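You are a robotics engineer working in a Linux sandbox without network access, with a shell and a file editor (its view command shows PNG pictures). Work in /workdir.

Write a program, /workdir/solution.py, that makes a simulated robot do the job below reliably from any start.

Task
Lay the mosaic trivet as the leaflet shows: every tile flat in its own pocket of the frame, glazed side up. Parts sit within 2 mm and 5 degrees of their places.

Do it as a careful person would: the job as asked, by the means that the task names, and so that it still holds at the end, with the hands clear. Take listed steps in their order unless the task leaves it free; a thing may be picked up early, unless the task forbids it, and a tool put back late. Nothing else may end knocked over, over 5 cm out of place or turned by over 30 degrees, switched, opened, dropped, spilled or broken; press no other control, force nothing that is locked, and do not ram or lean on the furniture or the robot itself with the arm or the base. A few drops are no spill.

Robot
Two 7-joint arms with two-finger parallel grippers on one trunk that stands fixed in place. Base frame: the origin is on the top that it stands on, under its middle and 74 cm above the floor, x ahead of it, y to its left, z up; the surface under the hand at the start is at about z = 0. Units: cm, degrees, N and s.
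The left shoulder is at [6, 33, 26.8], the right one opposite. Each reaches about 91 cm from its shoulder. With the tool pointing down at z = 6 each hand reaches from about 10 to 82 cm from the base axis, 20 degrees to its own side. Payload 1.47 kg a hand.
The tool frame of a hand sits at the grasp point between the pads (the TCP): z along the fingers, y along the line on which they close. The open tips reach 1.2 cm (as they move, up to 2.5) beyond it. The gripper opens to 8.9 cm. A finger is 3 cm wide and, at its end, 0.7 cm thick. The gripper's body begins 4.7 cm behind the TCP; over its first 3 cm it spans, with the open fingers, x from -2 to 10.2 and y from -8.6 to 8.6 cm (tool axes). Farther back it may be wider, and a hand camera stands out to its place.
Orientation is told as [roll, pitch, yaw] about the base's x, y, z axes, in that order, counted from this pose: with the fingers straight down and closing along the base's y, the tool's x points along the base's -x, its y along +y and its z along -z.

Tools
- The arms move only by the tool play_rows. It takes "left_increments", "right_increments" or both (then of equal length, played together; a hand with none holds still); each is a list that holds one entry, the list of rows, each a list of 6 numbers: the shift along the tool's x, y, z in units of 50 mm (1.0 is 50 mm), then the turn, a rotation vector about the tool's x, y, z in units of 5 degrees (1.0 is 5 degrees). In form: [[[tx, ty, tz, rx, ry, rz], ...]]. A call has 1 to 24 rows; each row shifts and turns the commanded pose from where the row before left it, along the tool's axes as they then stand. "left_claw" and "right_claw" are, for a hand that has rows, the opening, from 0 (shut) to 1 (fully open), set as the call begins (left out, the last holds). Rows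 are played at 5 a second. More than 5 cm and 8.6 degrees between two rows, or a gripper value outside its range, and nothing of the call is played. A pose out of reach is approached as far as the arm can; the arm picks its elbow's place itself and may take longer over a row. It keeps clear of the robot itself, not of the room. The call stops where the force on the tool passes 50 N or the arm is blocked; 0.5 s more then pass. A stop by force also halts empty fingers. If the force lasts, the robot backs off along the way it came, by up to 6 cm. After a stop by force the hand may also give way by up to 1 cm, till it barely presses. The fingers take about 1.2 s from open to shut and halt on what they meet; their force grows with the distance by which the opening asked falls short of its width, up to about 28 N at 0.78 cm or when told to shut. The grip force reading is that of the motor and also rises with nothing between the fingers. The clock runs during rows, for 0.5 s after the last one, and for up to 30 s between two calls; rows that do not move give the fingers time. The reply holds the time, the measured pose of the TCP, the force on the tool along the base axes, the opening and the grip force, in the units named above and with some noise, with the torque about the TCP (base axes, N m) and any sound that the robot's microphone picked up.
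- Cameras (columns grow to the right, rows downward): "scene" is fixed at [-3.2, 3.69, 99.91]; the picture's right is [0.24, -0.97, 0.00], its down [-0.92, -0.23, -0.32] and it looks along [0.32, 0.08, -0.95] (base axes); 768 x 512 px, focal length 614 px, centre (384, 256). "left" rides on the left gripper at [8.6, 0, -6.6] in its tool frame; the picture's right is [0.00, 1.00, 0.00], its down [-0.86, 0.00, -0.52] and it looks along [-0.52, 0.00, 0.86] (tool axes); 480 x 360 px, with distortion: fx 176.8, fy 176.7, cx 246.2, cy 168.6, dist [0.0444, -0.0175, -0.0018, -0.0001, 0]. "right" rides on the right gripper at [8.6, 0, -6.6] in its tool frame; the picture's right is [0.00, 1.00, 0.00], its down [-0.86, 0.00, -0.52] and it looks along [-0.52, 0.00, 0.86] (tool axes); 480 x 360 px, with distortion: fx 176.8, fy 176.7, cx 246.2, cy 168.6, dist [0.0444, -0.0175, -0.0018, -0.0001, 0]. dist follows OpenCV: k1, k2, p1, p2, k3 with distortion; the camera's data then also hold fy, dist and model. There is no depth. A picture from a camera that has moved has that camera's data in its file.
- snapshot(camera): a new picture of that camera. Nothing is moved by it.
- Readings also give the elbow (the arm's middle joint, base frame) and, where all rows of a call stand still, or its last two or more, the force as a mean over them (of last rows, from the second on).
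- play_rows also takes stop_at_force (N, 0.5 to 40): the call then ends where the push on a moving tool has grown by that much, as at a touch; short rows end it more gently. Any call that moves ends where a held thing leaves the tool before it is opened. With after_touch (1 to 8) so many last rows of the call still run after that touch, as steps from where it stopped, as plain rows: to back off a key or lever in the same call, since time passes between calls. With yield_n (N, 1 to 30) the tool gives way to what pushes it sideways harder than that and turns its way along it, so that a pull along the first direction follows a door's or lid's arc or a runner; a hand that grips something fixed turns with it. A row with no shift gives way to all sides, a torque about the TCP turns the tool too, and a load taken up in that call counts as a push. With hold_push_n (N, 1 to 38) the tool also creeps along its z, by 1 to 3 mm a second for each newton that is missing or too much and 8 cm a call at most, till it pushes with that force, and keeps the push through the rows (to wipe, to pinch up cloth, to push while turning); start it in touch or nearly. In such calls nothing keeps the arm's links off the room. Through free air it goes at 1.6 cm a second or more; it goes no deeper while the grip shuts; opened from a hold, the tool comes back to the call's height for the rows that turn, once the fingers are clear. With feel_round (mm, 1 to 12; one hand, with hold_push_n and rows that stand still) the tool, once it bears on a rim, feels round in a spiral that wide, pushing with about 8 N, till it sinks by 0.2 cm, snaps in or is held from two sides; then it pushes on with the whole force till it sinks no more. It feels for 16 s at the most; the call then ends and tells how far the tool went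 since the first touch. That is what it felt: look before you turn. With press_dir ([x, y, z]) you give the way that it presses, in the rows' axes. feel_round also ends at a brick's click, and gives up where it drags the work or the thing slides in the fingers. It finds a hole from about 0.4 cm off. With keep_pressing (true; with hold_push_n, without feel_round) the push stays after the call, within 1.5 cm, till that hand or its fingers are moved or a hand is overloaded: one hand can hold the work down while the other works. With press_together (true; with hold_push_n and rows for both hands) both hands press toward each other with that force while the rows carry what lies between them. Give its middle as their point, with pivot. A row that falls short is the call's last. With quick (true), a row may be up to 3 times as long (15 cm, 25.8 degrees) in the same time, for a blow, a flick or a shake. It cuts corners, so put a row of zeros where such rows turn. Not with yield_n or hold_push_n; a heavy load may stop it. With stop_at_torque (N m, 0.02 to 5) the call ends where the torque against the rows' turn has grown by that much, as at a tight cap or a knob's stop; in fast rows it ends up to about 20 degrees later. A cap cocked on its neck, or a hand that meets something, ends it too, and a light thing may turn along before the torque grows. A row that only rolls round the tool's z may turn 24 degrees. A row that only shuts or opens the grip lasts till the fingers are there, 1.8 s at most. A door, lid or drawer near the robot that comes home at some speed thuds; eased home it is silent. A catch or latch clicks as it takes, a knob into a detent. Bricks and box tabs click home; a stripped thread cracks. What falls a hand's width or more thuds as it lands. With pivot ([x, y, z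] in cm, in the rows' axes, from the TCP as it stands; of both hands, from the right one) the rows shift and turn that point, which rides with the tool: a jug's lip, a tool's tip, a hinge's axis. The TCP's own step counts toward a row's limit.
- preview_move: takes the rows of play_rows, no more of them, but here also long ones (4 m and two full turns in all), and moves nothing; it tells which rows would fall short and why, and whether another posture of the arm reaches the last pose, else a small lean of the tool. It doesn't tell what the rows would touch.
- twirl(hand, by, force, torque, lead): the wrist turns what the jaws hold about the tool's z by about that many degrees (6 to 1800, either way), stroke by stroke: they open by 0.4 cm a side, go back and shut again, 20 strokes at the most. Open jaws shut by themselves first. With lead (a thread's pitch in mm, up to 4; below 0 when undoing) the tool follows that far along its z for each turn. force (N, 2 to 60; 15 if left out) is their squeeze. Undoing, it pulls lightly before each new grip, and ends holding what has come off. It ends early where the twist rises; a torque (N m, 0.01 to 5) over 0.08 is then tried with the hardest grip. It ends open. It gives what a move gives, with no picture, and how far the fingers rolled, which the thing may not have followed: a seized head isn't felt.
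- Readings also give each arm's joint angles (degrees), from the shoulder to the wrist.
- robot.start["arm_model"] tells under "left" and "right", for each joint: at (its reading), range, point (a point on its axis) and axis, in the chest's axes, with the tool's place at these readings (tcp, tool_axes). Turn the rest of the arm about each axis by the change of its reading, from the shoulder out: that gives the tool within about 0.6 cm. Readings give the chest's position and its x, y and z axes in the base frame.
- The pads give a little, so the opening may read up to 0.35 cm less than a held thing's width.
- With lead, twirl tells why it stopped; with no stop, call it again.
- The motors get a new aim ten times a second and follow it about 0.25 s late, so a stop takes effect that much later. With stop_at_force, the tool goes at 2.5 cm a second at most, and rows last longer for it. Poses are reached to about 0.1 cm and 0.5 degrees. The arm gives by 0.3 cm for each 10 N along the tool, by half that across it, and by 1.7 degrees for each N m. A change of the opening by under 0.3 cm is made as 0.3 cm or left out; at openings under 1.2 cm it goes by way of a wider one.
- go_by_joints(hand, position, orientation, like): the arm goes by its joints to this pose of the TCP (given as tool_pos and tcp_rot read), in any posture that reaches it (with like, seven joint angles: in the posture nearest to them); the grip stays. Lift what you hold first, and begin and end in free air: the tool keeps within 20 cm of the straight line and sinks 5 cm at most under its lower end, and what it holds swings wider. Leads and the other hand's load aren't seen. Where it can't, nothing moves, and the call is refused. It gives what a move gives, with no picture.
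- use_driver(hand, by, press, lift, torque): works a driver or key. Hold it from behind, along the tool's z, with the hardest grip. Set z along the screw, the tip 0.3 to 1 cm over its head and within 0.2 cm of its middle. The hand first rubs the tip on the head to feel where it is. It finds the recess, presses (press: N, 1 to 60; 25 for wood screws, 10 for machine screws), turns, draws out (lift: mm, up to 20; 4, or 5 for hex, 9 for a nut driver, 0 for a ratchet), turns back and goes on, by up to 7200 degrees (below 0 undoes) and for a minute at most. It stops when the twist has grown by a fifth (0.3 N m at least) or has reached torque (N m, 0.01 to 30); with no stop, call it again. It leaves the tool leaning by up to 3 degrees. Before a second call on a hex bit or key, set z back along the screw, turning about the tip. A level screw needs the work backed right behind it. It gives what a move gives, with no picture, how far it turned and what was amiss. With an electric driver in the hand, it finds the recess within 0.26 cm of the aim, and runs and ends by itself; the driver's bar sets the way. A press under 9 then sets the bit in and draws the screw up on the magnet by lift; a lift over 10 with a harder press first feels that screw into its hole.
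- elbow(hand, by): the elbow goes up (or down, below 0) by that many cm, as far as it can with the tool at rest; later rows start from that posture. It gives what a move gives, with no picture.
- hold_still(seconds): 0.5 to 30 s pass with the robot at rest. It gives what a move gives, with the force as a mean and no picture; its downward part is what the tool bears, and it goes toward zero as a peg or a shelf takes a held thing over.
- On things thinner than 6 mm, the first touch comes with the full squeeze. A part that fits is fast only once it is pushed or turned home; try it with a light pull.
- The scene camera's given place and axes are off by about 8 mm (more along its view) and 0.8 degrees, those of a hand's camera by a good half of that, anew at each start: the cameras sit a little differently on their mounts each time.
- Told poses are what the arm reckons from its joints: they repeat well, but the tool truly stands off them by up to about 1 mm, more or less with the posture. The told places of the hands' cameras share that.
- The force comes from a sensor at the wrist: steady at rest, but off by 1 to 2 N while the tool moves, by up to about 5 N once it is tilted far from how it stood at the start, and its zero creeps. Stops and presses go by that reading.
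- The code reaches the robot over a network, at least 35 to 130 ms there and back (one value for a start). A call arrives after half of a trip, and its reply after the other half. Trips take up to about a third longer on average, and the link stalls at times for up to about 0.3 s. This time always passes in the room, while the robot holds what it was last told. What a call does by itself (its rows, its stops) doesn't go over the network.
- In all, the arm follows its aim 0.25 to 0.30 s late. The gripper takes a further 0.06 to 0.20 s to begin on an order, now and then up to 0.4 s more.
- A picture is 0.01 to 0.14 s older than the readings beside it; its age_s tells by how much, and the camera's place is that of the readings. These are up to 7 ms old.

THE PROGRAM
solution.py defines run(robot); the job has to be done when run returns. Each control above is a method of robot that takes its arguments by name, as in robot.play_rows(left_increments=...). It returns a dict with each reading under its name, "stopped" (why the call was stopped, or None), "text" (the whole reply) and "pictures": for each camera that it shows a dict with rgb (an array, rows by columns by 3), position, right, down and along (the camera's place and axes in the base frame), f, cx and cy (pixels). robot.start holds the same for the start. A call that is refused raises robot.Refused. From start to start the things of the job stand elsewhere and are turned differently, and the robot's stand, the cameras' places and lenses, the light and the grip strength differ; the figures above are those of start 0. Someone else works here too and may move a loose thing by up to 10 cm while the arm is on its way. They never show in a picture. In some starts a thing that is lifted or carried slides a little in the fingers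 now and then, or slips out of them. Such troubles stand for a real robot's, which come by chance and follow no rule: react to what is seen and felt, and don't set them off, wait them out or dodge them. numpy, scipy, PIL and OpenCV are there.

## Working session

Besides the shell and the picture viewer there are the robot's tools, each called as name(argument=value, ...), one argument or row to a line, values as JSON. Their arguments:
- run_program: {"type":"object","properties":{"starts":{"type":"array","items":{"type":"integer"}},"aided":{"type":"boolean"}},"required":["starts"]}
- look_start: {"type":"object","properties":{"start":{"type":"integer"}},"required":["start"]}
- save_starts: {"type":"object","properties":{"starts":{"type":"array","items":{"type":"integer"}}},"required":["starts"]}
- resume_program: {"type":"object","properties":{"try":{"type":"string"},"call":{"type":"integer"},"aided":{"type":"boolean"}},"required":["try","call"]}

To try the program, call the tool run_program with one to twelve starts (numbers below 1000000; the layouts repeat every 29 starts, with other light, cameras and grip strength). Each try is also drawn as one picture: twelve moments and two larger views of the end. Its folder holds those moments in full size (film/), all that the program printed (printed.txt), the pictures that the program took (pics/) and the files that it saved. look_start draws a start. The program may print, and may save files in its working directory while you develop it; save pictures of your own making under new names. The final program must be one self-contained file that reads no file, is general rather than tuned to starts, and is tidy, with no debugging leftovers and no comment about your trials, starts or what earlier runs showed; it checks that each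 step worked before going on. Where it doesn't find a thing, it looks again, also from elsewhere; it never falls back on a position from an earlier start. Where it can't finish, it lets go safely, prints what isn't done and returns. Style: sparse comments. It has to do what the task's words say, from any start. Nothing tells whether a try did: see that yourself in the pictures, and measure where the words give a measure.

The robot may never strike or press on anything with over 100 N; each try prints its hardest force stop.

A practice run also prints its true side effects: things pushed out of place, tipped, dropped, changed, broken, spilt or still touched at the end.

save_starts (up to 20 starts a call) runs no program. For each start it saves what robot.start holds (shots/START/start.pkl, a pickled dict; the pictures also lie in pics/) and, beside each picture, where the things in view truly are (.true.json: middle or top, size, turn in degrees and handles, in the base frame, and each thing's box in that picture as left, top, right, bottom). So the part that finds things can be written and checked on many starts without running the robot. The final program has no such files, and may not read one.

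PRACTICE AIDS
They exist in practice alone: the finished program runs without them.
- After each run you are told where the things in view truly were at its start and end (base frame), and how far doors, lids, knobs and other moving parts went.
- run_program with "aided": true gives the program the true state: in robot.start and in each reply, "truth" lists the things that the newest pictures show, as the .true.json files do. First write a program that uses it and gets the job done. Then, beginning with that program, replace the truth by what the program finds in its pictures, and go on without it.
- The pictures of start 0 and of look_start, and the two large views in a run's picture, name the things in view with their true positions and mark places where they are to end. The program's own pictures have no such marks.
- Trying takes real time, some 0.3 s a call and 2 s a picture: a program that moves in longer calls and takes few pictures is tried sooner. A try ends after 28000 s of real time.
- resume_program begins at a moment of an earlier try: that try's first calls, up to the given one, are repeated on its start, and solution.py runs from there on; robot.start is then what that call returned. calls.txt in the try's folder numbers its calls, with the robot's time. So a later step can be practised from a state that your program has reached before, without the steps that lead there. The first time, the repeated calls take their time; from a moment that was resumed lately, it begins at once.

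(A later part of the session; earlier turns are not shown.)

View /workdir/v/sc0.png

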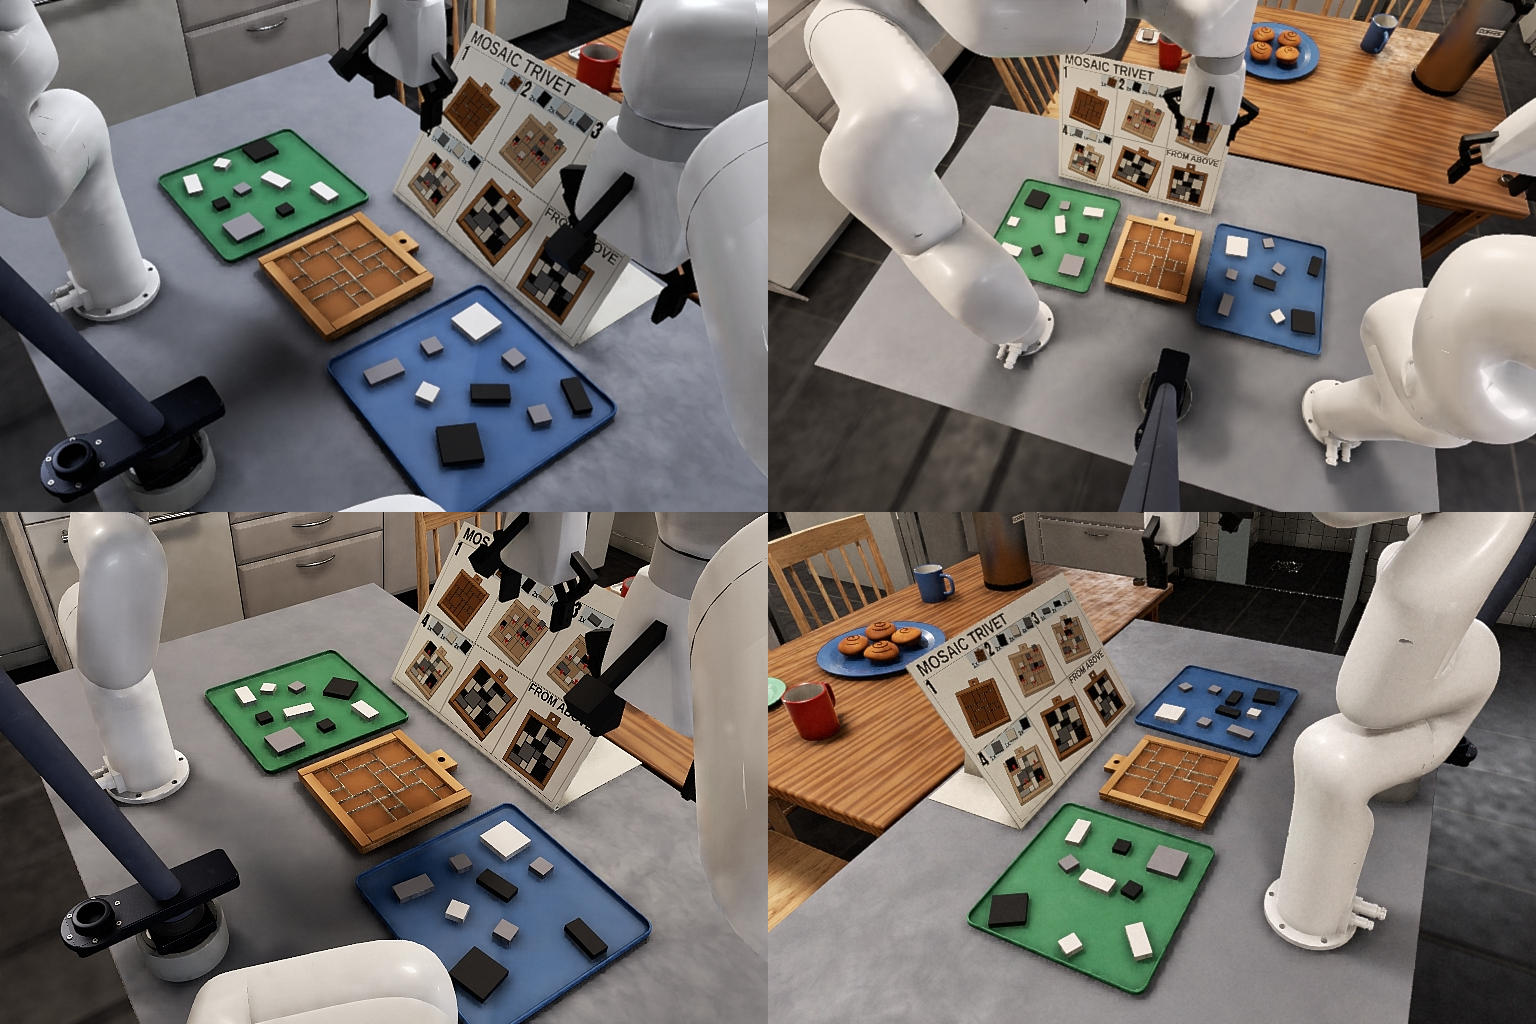

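View /workdir/v/sc1.png

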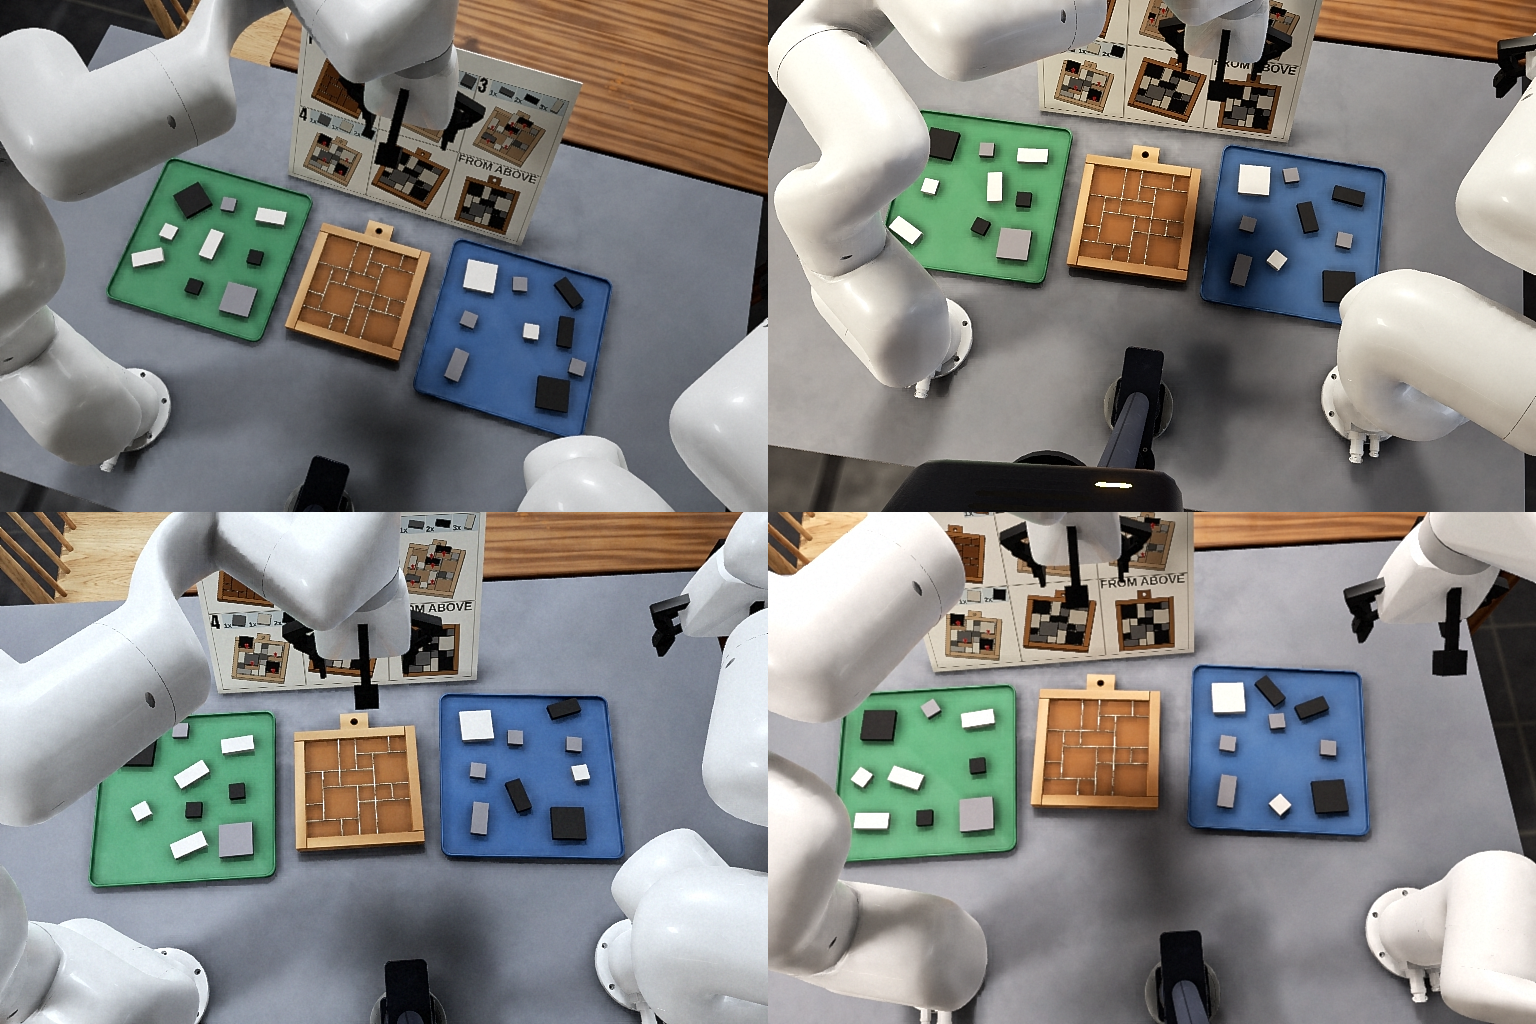

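View /workdir/v/a.png

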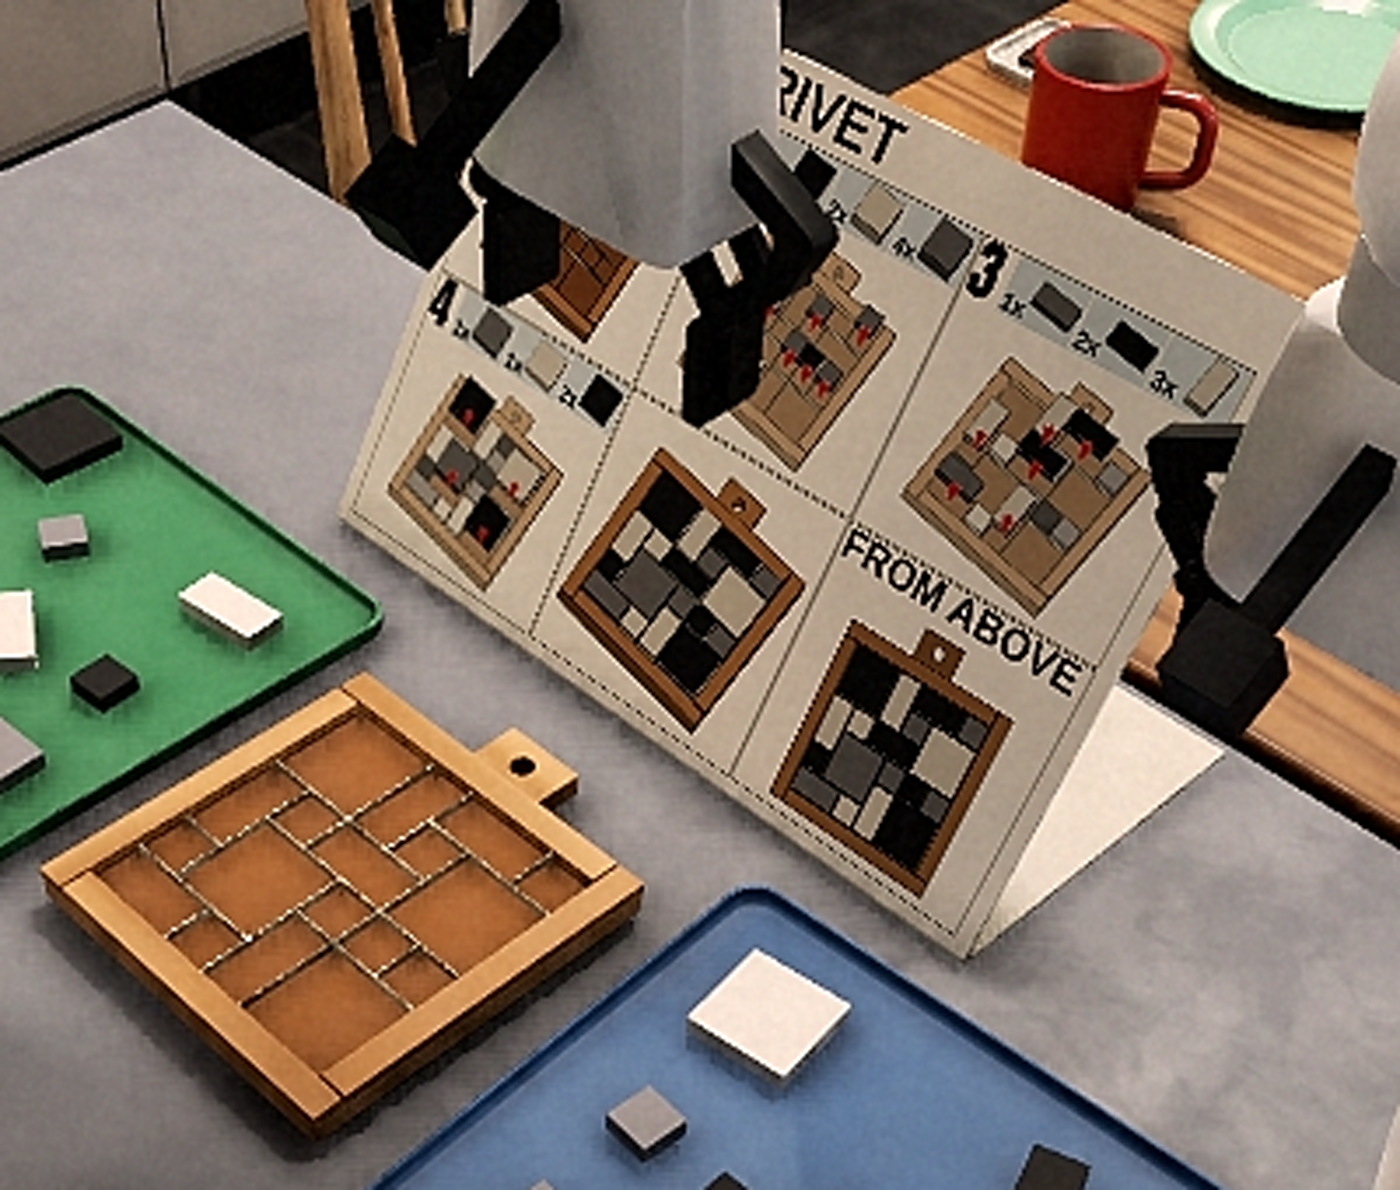

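```bash
cd /workdir; mkdir -p dev; cat > dev/base.py <<'EOF'
import pickle, time
import numpy as np
from scipy.spatial.transform import Rotation as Rot

R0 = np.diag([-1.0, 1.0, -1.0])

def tool_axes(rpy):
    return Rot.from_euler('xyz', rpy, degrees=True).as_matrix() @ R0

class Arm:
    def __init__(self, robot, side):
        self.robot, self.side = robot, side
        self.take(robot.start)
        self.p, self.R = self.pos.copy(), self.axes.copy()
    def take(self, r):
        self.r = r
        self.pos = np.array(r[self.side + '_tool_pos'], float)
        self.axes = tool_axes(r[self.side + '_tcp_rot'])
        return r
    def rows(self, p, R, step=4.5, turn=8.0):
        p = np.array(p, float)
        rv = Rot.from_matrix(self.R.T @ R).as_rotvec()
        n = int(max(1, np.ceil(np.linalg.norm(p - self.p) / step), np.ceil(np.degrees(np.linalg.norm(rv)) / turn)))
        out = []
        for k in range(n):
            Rk = self.R @ Rot.from_rotvec(rv * k / n).as_matrix()
            out.append([*(Rk.T @ (p - self.p) / n / 5), *(np.degrees(rv) / n / 5)])
        self.p, self.R = p, R
        return [[float(x) for x in r] for r in out]
    def play(self, rows, claw=None, **kw):
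        for k in range(0, len(rows), 24):
            a = {self.side + '_increments': [rows[k:k + 24]]}
            if claw is not None:
                a[self.side + '_claw'] = claw
            r = self.take(self.robot.play_rows(**a, **kw))
            if r['stopped']:
                self.p, self.R = self.pos.copy(), self.axes.copy()
                break
        return r
    def move(self, p, rpy=(0, 0, 0), claw=None, step=4.5, wait=0, **kw):
        return self.play(self.rows(p, tool_axes(rpy), step) + [[0.0] * 6] * wait, claw, **kw)
    def claw(self, c, n=7):
        return self.play([[0.0] * 6] * n, c)
    def say(self, tag=''):
        r, s = self.r, self.side
        print(tag, 't', r['clock'], 'cmd', self.p.round(2), 'pos', r[s + '_tool_pos'], r[s + '_tcp_rot'], 'F', r[s + '_wrist_force'], 'M', r[s + '_moment'], 'open', r[s + '_opening'], r[s + '_finger_force'], 'q', r[s + '_joint angles'], r['stopped'])
EOF
cat dev/base.py > solution.py; cat >> solution.py <<'EOF'

def run(robot):
    L, R = Arm(robot, 'left'), Arm(robot, 'right')
    log = []
    print(robot.start.get('truth'))
    def snap(c, tag):
        t=time.time()
        r = robot.snapshot(camera=c); log.append((tag, c, r)); print('snap',time.time()-t)
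    t=time.time()
    r = L.move([40, 15, 22]); print(time.time()-t, r['text'], r.keys(), r['pictures'].keys()); L.say()
    snap('left', 'a')
    L.move([45, 4, 14], (0, -15, 0)); L.say(); snap('left', 'leaf')
    L.move([48, 15, 22], (0, -25, 0)); L.say(); snap('left', 'leaf2')
    L.move([37, 15, 10]); L.say(); snap('left', 'frame')
    L.move([35, 15, 5]); L.say(); snap('left', 'frame')
    L.move([35, 15, 6], (0, 0, 90)); L.say(); snap('left', 'frame')
    L.move([35, 15, 6], (0, 0, 0)); L.say()
    L.move([35, 15, 6], (0, 0, -90)); L.say(); snap('left', 'frame')
    L.move([38, 42, 14], (0, 0, 0)); L.say(); snap('left', 'tray')
    L.move([35, 33.3, 6], (0, 0, 0), claw=0.4); L.say(); snap('left', 'tray')
    R.move([40, -10, 14], (0, 0, 0)); R.say(); snap('right', 'tray')
    snap('scene', 's')
    print(log[-1][2].get('truth'))
    pickle.dump(log, open('log.pkl', 'wb'))
EOF
```

```text
(no output)
```

run_program(
  starts=[0],
  aided=true,
)

```text
start 0: the program ran to its end; ended at 24 s after 22 calls; force stops 0; side effects: none; picture: runs/004_start0/film.png
truly, at the start (base frame, cm): trivet frame middle [36.0, 15.0, 1.1], turned -90.0 degrees; large black tile middle [42.7, 48.7, 0.9], turned -4.0 degrees; large white tile middle [43.4, -2.4, 0.9], turned -86.0 degrees; large grey tile middle [27.3, 33.3, 0.9], turned -88.0 degrees; large black tile middle [27.8, -17.7, 0.9], turned 6.0 degrees; oblong white tile middle [42.7, 33.3, 0.9], turned -84.0 degrees; oblong black tile middle [46.5, -9.0, 0.9], turned -91.0 degrees; oblong white tile middle [26.0, 40.2, 0.9], turned 152.0 degrees; oblong black tile middle [31.0, -9.7, 0.9], turned 29.0 degrees; oblong white tile middle [30.4, 51.7, 0.9], turned 89.0 degrees; oblong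 grey tile middle [28.0, -2.3, 0.9], turned -7.0 degrees; small grey tile middle [40.6, 39.7, 0.9], turned 170.0 degrees; small grey tile middle [42.0, -12.2, 0.9], turned -126.0 degrees; small white tile middle [35.5, 45.5, 0.9], turned 106.0 degrees; small grey tile middle [35.7, -2.4, 0.9], turned -97.0 degrees; small black tile middle [35.0, 33.3, 0.9], turned -86.0 degrees
truly, at the end (base frame, cm): trivet frame middle [36.0, 15.0, 1.1], turned -90.0 degrees; large black tile middle [42.7, 48.7, 0.9], turned -4.0 degrees; large white tile middle [43.4, -2.4, 0.9], turned -86.0 degrees; large grey tile middle [27.3, 33.3, 0.9], turned -88.0 degrees; large black tile middle [27.8, -17.7, 0.9], turned 6.0 degrees; oblong white tile middle [42.7, 33.3, 0.9], turned -84.0 degrees; oblong black tile middle [46.5, -9.0, 0.9], turned -91.0 degrees; oblong white tile middle [26.0, 40.2, 0.9], turned 152.0 degrees; oblong black tile middle [31.0, -9.7, 0.9], turned 29.0 degrees; oblong white tile middle [30.4, 51.7, 0.9], turned 89.0 degrees; oblong grey tile middle [28.0, -2.3, 0.9], turned -7.0 degrees; small grey tile middle [42.0, -12.2, 0.9], turned -126.0 degrees; small white tile middle [35.5, 45.5, 0.9], turned 106.0 degrees; small grey tile middle [35.7, -2.4, 0.9], turned -97.0 degrees; small black tile middle [35.0, 33.3, 0.9], turned -86.0 degrees; small grey tile middle [42.5, -19.9, 0.9], turned 40.0 degrees
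 [-0.04, -0.01, 0.0] open 3.51 0.0 q [73.3, -96.1, -80.7, 161.7, -83.1, 98.9, -116.8] None
snap 0.6255197525024414
 t 23.3 cmd [ 40. -10.  14.] pos [39.99, -10.1, 14.01] [-0.2, 0.1, 0.1] F [0.1, -1.0, -0.4] M [0.15, 0.01, 0.0] open 8.88 0.0 q [97.1, -8.8, -62.4, 136.9, -10.7, 48.0, -137.9] None
snap 0.6301860809326172
snap 0.716381311416626
[{'name': 'trivet frame', 'centre': [36.0, 15.0, 1.1], 'size': [18.8, 21.8, 2.1], 'yaw': -90.0, 'tilt': 0, 'foot_top_z': [0.0, 2.1]}, {'name': 'large black tile', 'centre': [42.7, 48.7, 0.9], 'size': [5.0, 5.0, 1.0], 'yaw': -4.0, 'tilt': 0, 'foot_top_z': [0.4, 1.4]}, {'name': 'large white tile', 'centre': [43.4, -2.4, 0.9], 'size': [5.0, 5.0, 1.0], 'yaw': -86.0, 'tilt': 0, 'foot_top_z': [0.4, 1.4]}, {'name': 'large grey tile', 'centre': [27.3, 33.3, 0.9], 'size': [5.0, 5.0, 1.0], 'yaw': -88.0, 'tilt': 0, 'foot_top_z': [0.4, 1.4]}, {'name': 'large black tile', 'centre': [27.8, -17.7, 0.9], 'size': [5.0, 5.0, 1.0], 'yaw': 6.0, 'tilt': 0, 'foot_top_z': [0.4, 1.4]}, {'name': 'oblong white tile', 'centre': [42.7, 33.3, 0.9], 'size': [5.0, 2.4, 1.0], 'yaw': -84.0, 'tilt': 0, 'foot_top_z': [0.4, 1.4]}, {'name': 'oblong black tile', 'centre': [46.5, -9.0, 0.9], 'size': [5.0, 2.4, 1.0], 'yaw': -91.0, 'tilt': 0, 'foot_top_z': [0.4, 1.4]}, {'name': 'oblong white tile', 'centre': [26.0, 40.2, 0.9], 'size': [5.0, 2.4, 1.0], 'yaw': 152.0, 'tilt': 0, 'foot_top_z': [0.4, 1.4]}, {'name': 'oblong black tile', 'centre': [31.0, -9.7, 0.9], 'size': [5.0, 2.4, 1.0], 'yaw': 29.0, 'tilt': 0, 'foot_top_z': [0.4, 1.4]}, {'name': 'oblong white tile', 'centre': [30.4, 51.7, 0.9], 'size': [5.0, 2.4, 1.0], 'yaw': 89.0, 'tilt': 0, 'foot_top_z': [0.4, 1.4]}, {'name': 'oblong grey tile', 'centre': [28.0, -2.3, 0.9], 'size': [5.0, 2.4, 1.0], 'yaw': -7.0, 'tilt': 0, 'foot_top_z':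 [0.4, 1.4]}, {'name': 'small grey tile', 'centre': [42.0, -12.2, 0.9], 'size': [2.4, 2.4, 1.0], 'yaw': -126.0, 'tilt': 0, 'foot_top_z': [0.4, 1.4]}, {'name': 'small white tile', 'centre': [35.5, 45.5, 0.9], 'size': [2.4, 2.4, 1.0], 'yaw': 106.0, 'tilt': 0, 'foot_top_z': [0.4, 1.4]}, {'name': 'small grey tile', 'centre': [35.7, -2.4, 0.9], 'size': [2.4, 2.4, 1.0], 'yaw': -97.0, 'tilt': 0, 'foot_top_z': [0.4, 1.4]}, {'name': 'small black tile', 'centre': [35.0, 33.3, 0.9], 'size': [2.4, 2.4, 1.0], 'yaw': -86.0, 'tilt': 0, 'foot_top_z': [0.4, 1.4]}, {'name': 'small grey tile', 'centre': [42.5, -19.9, 0.9], 'size': [2.4, 2.4, 1.0], 'yaw': 40.0, 'tilt': 0, 'foot_top_z': [0.4, 1.4]}]
```

```bash
cd /workdir; ls -R runs/004_start0; cut -c1-330 runs/004_start0/printed.txt; cat runs/004_start0/calls.txt | cut -c1-150; python3 -c "
import pickle,numpy as np,cv2
log=pickle.load(open('runs/004_start0/log.pkl','rb'))
ims=[cv2.resize(r['pictures'][c]['rgb'][::-1,::-1,::-1],None,fx=2,fy=2,interpolation=cv2.INTER_CUBIC) for t,c,r in log if c!='scene']
for g in range(2):
    cv2.imwrite(f'v/h{g}.png',np.vstack([np.hstack(ims[4*g+1:4*g+3]),np.hstack(ims[4*g+3:4*g+5])]))
"
```

```text
runs/004_start0:
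calls.txt
film
film.png
log.pkl
pics
printed.txt
solution.py

runs/004_start0/film:
00_0s.png
01_0s.png
02_6s.png
03_6s.png
04_14s.png
05_14s.png
06_20s.png
07_20s.png
08_24s.png
09_24s.png
10_24s.png
11_24s.png

runs/004_start0/pics:
000_left.json
000_left.png
000_right.json
000_right.png
000_scene.json
000_scene.png
002_left.json
002_left.png
004_left.json
004_left.png
006_left.json
006_left.png
009_left.json
009_left.png
011_left.json
011_left.png
013_left.json
013_left.png
017_left.json
017_left.png
020_left.json
020_left.png
022_left.json
022_left.png
024_right.json
024_right.png
025_scene.json
025_scene.png
[{'name': 'trivet frame', 'centre': [36.0, 15.0, 1.1], 'size': [18.8, 21.8, 2.1], 'yaw': -90.0, 'tilt': 0, 'foot_top_z': [0.0, 2.1]}, {'name': 'large black tile', 'centre': [42.7, 48.7, 0.9], 'size': [5.0, 5.0, 1.0], 'yaw': -4.0, 'tilt': 0, 'foot_top_z': [0.4, 1.4]}, {'name': 'large white tile', 'centre': [43.4, -2.4, 0.9], 'siz
1.248401165008545 clock: 1.4
left_tool_pos: [39.97, 14.98, 21.99]
left_tcp_rot: [0.0, 0.0, 0.1]
left_wrist_force: [-0.1, -0.1, 0.2]
left_moment: [0.01, -0.02, 0.0]
left_opening: 8.88
left_finger_force: 0.1
left_joint angles: [57.6, -17.8, -27.4, 134.4, -9.2, 61.8, -144.3]
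left_elbow: [5.61, 38.11, 56.11]
right_tool_pos: [38.31, -25.83, 29.85]
right_tcp_rot: [0.1, 0.0, 0.2]
right_wrist_force: [0.0, 0.1, -0.1]
right_moment: [-0.01, 0.0, 0.0]
right_opening: 8.88
right_finger_force: 0.1
right_joint angles: [73.0, -44.7, -43.2, 130.7, -28.8, 85.6, -138.6]
right_elbow: [4.2, -51.11, 50.3]
left joints allow a turn about the tool's z of: [70.0, -330.0]
chest position: [-0.01, -0.0, 26.8]
chest axes: [[1.0, 0.0, 0.0], [0.0, 1.0, 0.0], [0.0, 0.0, 1.0]] dict_keys(['stopped', 'text', 'clock', 'left_tool_pos', 'left_tcp_rot', 'left_wrist_force', 'left_moment', 'left_opening', 'left_finger_force', 'left_joint angles', 'left_elbow', 'right_tool_pos', 'right_tcp_rot', 'right_wrist_force', 'right_moment', 'right_opening'
 t 1.4 cmd [40. 15. 22.] pos [39.97, 14.98, 21.99] [0.0, 0.0, 0.1] F [-0.1, -0.1, 0.2] M [0.01, -0.02, 0.0] open 8.88 0.1 q [57.6, -17.8, -27.4, 134.4, -9.2, 61.8, -144.3] None
snap 0.7821714878082275
 t 3.0 cmd [45.  4. 14.] pos [45.03, 3.98, 14.0] [0.1, -14.8, 0.0] F [0.1, 0.3, -0.4] M [-0.03, 0.0, -0.01] open 8.88 0.1 q [60.6, 3.5, -21.4, 132.4, -14.7, 33.7, -129.1] None
snap 1.5062408447265625
 t 4.5 cmd [48. 15. 22.] pos [48.01, 15.0, 21.98] [-0.2, -24.9, 0.0] F [0.2, -0.2, 0.3] M [0.04, 0.04, 0.02] open 8.88 0.1 q [55.0, -16.8, -28.1, 141.2, -33.3, 35.2, -129.3] None
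snap 1.4922735691070557
 t 6.1 cmd [37. 15. 10.] pos [36.96, 14.96, 9.98] [0.1, -0.1, 0.1] F [0.0, 0.0, 0.2] M [0.01, 0.01, 0.0] open 8.88 0.1 q [63.1, -10.4, -33.5, 149.9, -9.2, 39.0, -142.7] None
snap 0.995725154876709
 t 7.2 cmd [35. 15.  5.] pos [35.04, 14.96, 5.01] [0.1, -0.1, 0.1] F [0.2, 0.0, 0.1] M [0.0, 0.02, 0.0] open 8.88 0.2 q [64.6, -3.6, -33.4, 155.1, -4.4, 27.9, -144.7] None
snap 0.6940314769744873
 t 10.4 cmd [35. 15.  6.] pos [35.03, 14.93, 5.98] [-0.2, 0.1, 90.0] F [0.2, -0.4, 0.3] M [0.06, 0.03, 0.0] open 8.88 0.0 q [55.8, -5.4, -24.7, 155.0, -4.5, 29.8, -54.8] None
snap 0.7063164710998535
 t 13.6 cmd [35. 15.  6.] pos [35.0, 14.96, 5.93] [-0.3, 0.1, 0.1] F [-0.3, 0.0, -0.1] M [0.01, -0.04, -0.01] open 8.88 0.1 q [66.6, -6.0, -36.0, 155.0, -6.5, 29.9, -143.5] None
 t 16.8 cmd [35. 15.  6.] pos [35.01, 14.96, 5.89] [0.1, -0.1, -81.9] F [-0.1, -0.1, 0.0] M [0.02, -0.01, -0.01] open 8.88 0.1 q [119.4, -94.2, -82.2, 147.4, -85.8, 97.7, -175.2] None
snap 0.8776431083679199
 t 20.2 cmd [38. 42. 14.] pos [34.23, 42.13, 13.95] [-0.3, -0.2, 8.0] F [-0.2, -0.2, 0.1] M [0.04, -0.03, -0.01] open 8.88 0.0 q [67.5, -96.2, -64.8, 150.8, -70.6, 107.1, -132.1] None
snap 0.9070003032684326
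 t 21.5 cmd [35.  33.3  6. ] pos [32.51, 33.13, 5.91] [0.2, 0.1, 8.2] F [-0.1, 0.3, 0.1] M [-0.04, -0.01, 0.0] open 3.51 0.0 q [73.3, -96.1, -80.7, 161.7, -83.1, 98.9, -116.8] None
snap 0.6255197525024414
 t 23.3 cmd [ 40. -10.  14.] pos [39.99, -10.1, 14.01] [-0.2, 0.1, 0.1] F [0.1, -1.0, -0.4] M [0.15, 0.01, 0.0] open 8.88 0.0 q [97.1, -8.8, -62.4, 136.9, -10.7, 48.0, -137.9] None
snap 0.6301860809326172
snap 0.716381311416626
[{'name': 'trivet frame', 'centre': [36.0, 15.0, 1.1], 'size': [18.8, 21.8, 2.1], 'yaw': -90.0, 'tilt': 0, 'foot_top_z': [0.0, 2.1]}, {'name': 'large black tile', 'centre': [42.7, 48.7, 0.9], 'size': [5.0, 5.0, 1.0], 'yaw': -4.0, 'tilt': 0, 'foot_top_z': [0.4, 1.4]}, {'name': 'large white tile', 'centre': [43.4, -2.4, 0.9], 'siz
1 1.4 s play_rows
2 1.5 s snapshot
3 3.0 s play_rows
4 3.0 s snapshot
5 4.5 s play_rows
6 4.6 s snapshot
7 6.1 s play_rows
8 6.2 s snapshot
9 7.2 s play_rows
10 7.3 s snapshot
11 10.4 s play_rows
12 10.5 s snapshot
13 13.6 s play_rows
14 16.8 s play_rows
15 17.0 s snapshot
16 20.2 s play_rows
17 20.3 s snapshot
18 21.5 s play_rows
19 21.6 s snapshot
20 23.3 s play_rows
21 23.4 s snapshot
22 23.5 s snapshot
```

View /workdir/v/h0.png

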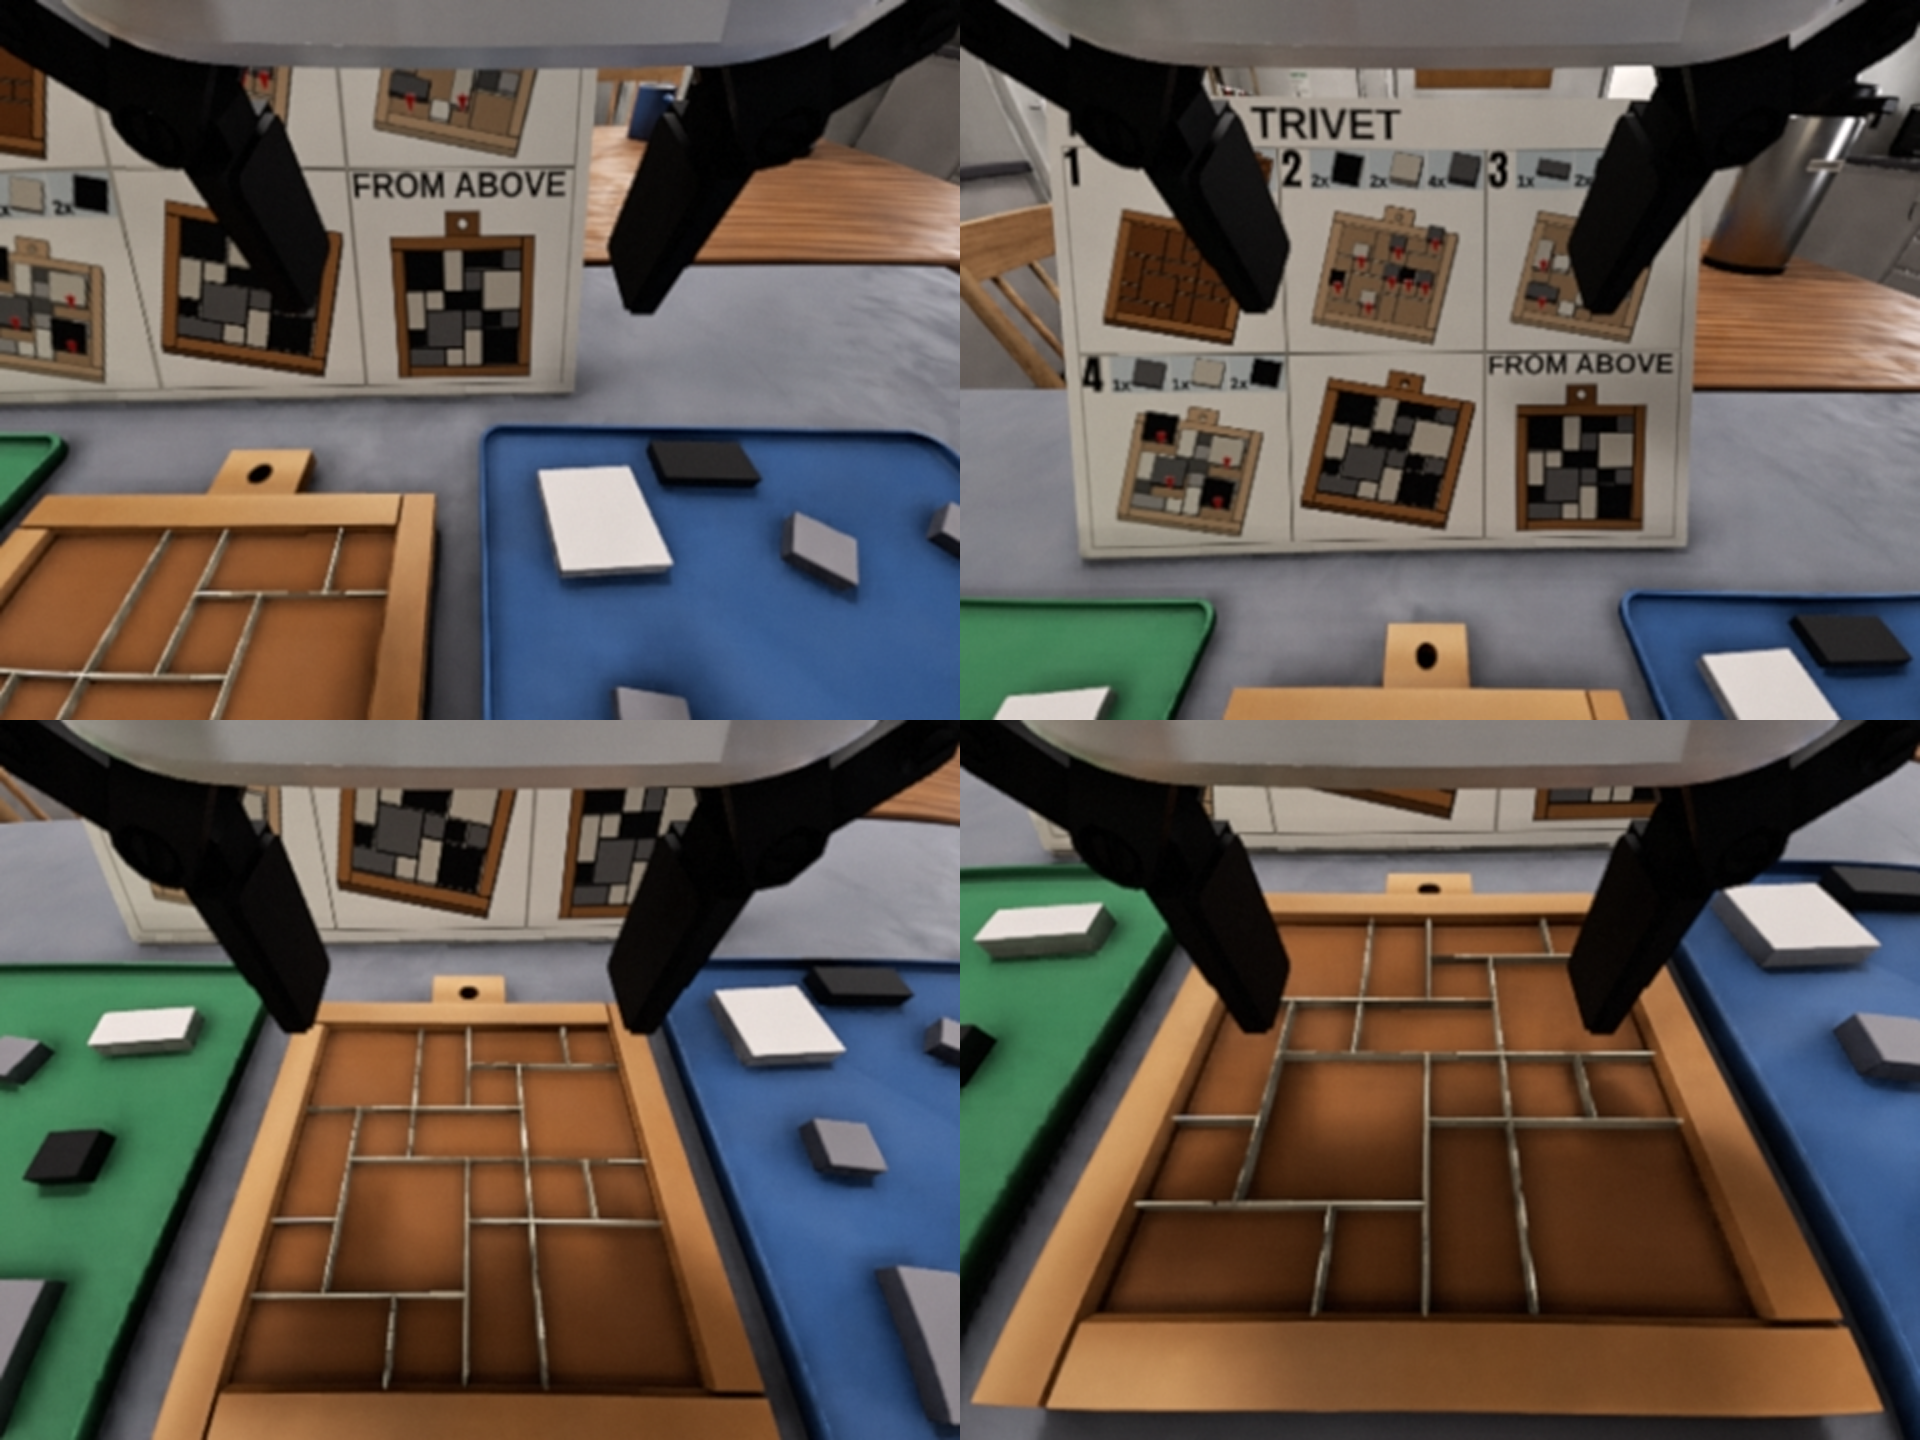

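View /workdir/v/h1.png

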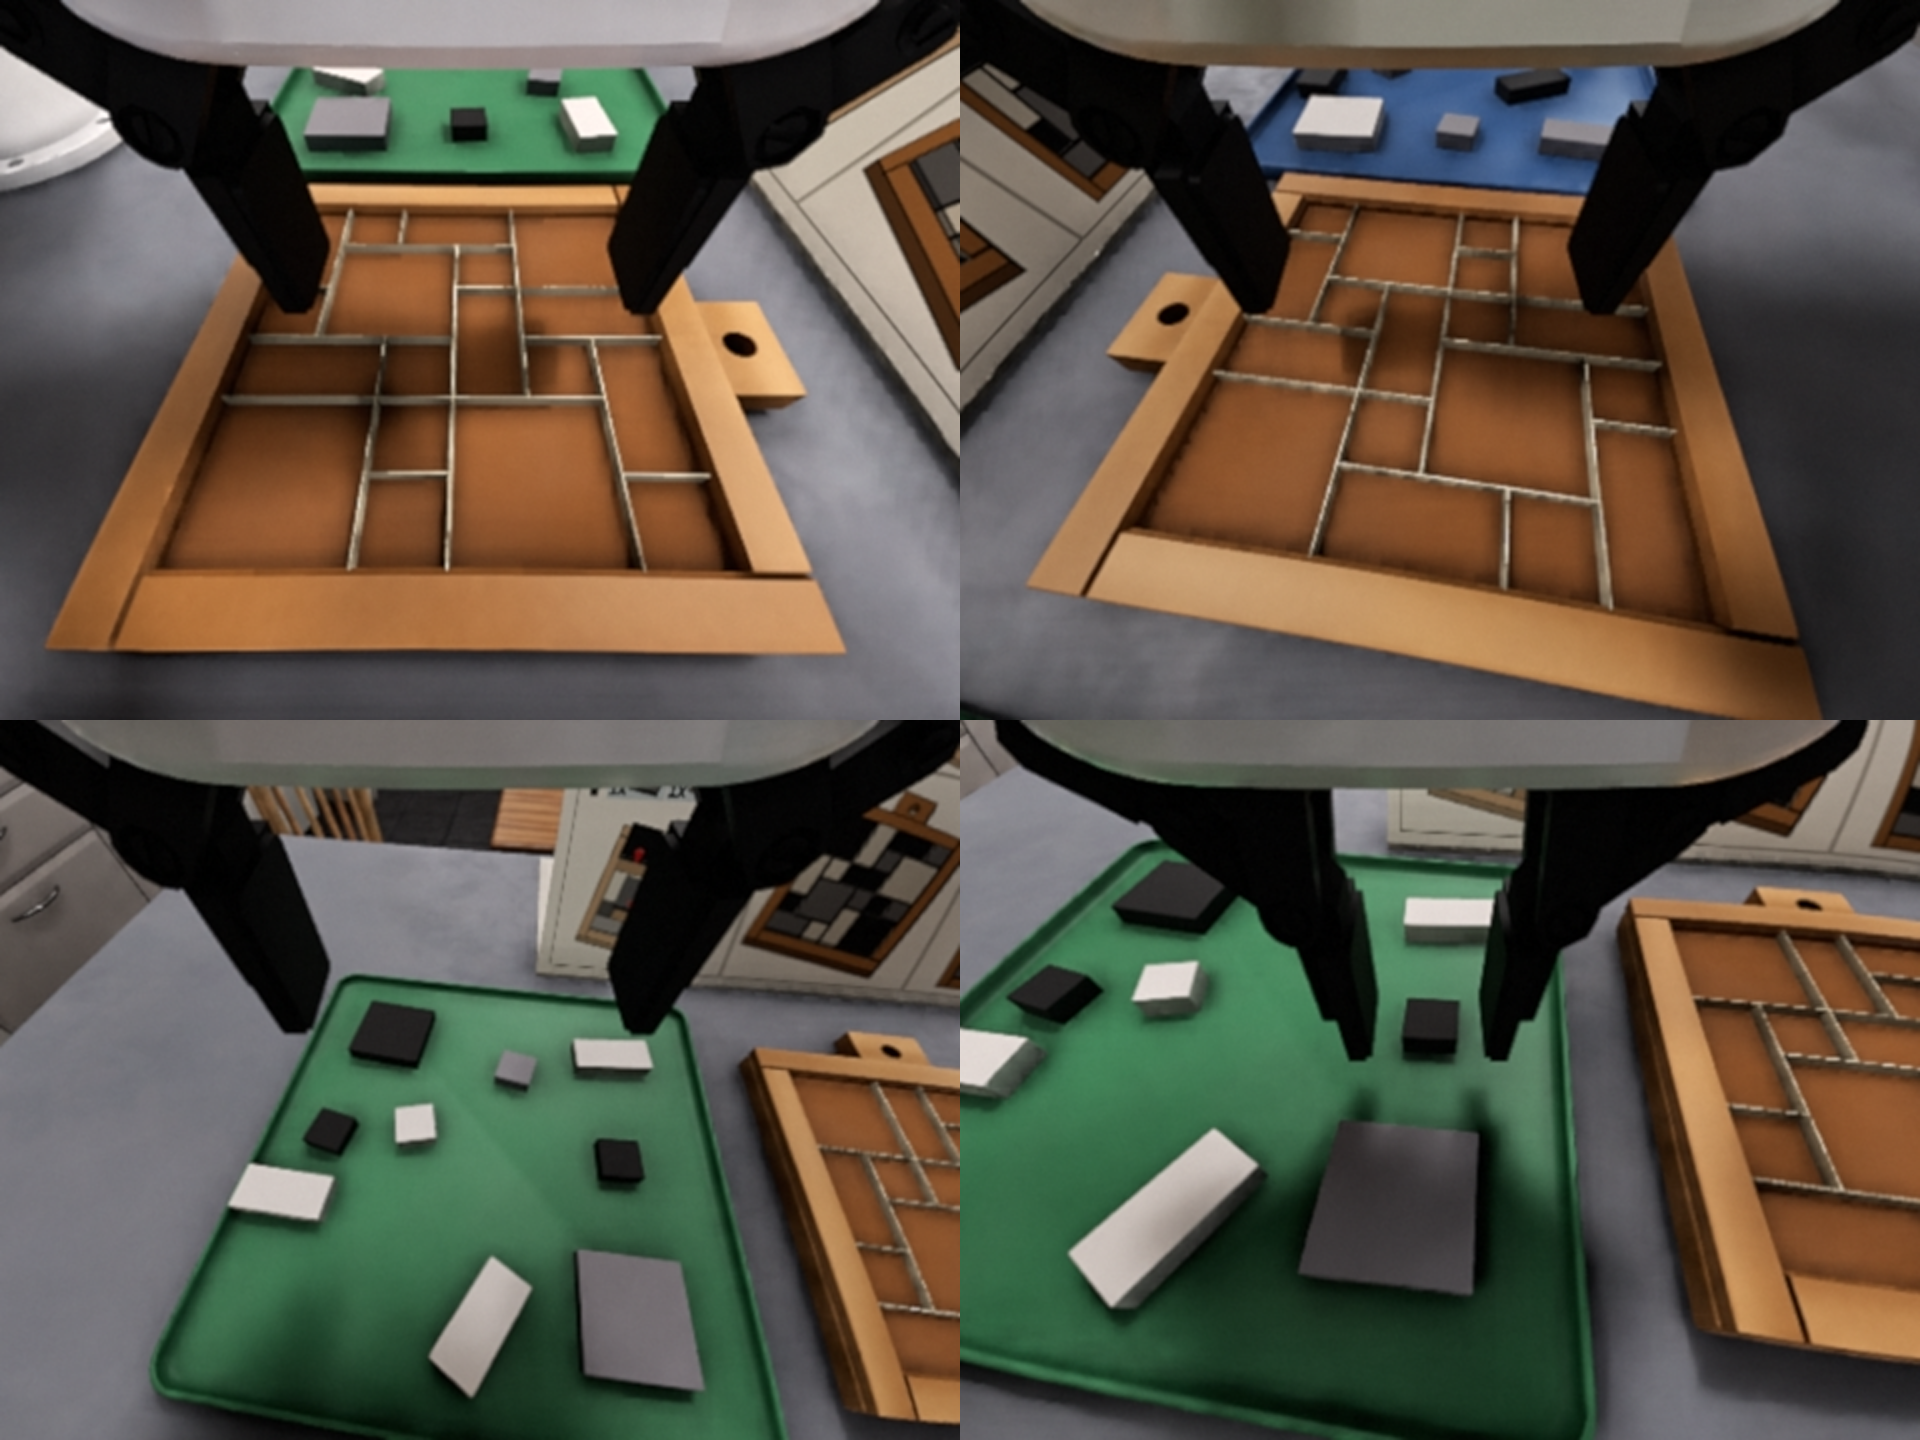

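View /workdir/runs/004_start0/film.png

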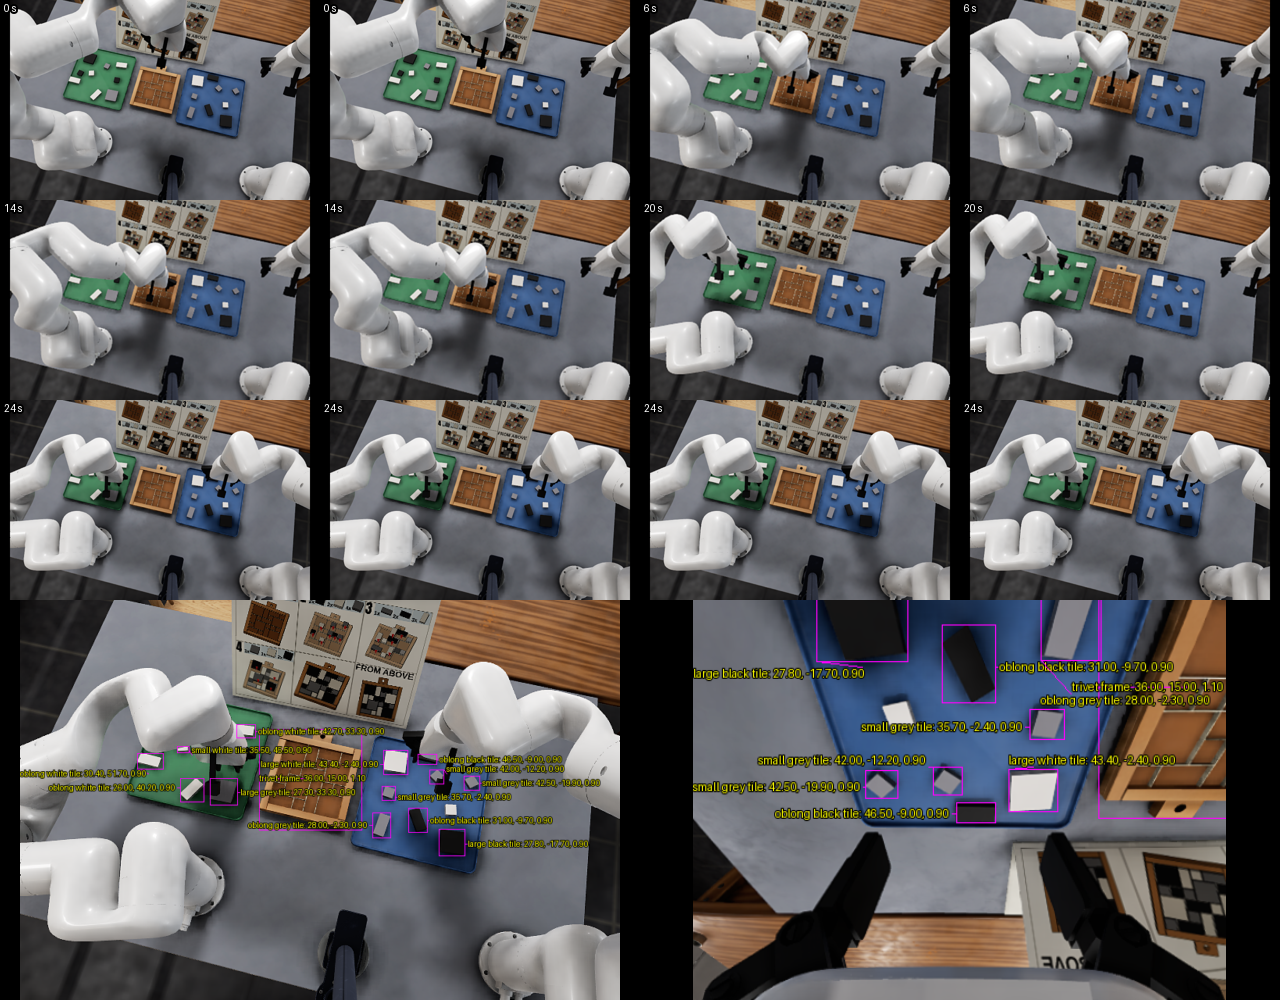

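```bash
cd /workdir; python3 -c "
import pickle,numpy as np,cv2
log=pickle.load(open('runs/004_start0/log.pkl','rb'))
I=[r['pictures'][c]['rgb'][::-1,::-1,::-1] for t,c,r in log if c!='scene']
z=lambda im,x,y,g=1:cv2.resize((255*(im[y:y+90,x:x+120]/255.)**g).astype('u1'),None,fx=7,fy=7,interpolation=cv2.INTER_NEAREST)
cv2.imwrite('v/a.png',np.vstack([np.hstack([z(I[4],50,190),z(I[4],230,150)]),np.hstack([z(I[8],175,100,0.5),z(I[1],175,103)])]))
"
```

```text
(no output)
```

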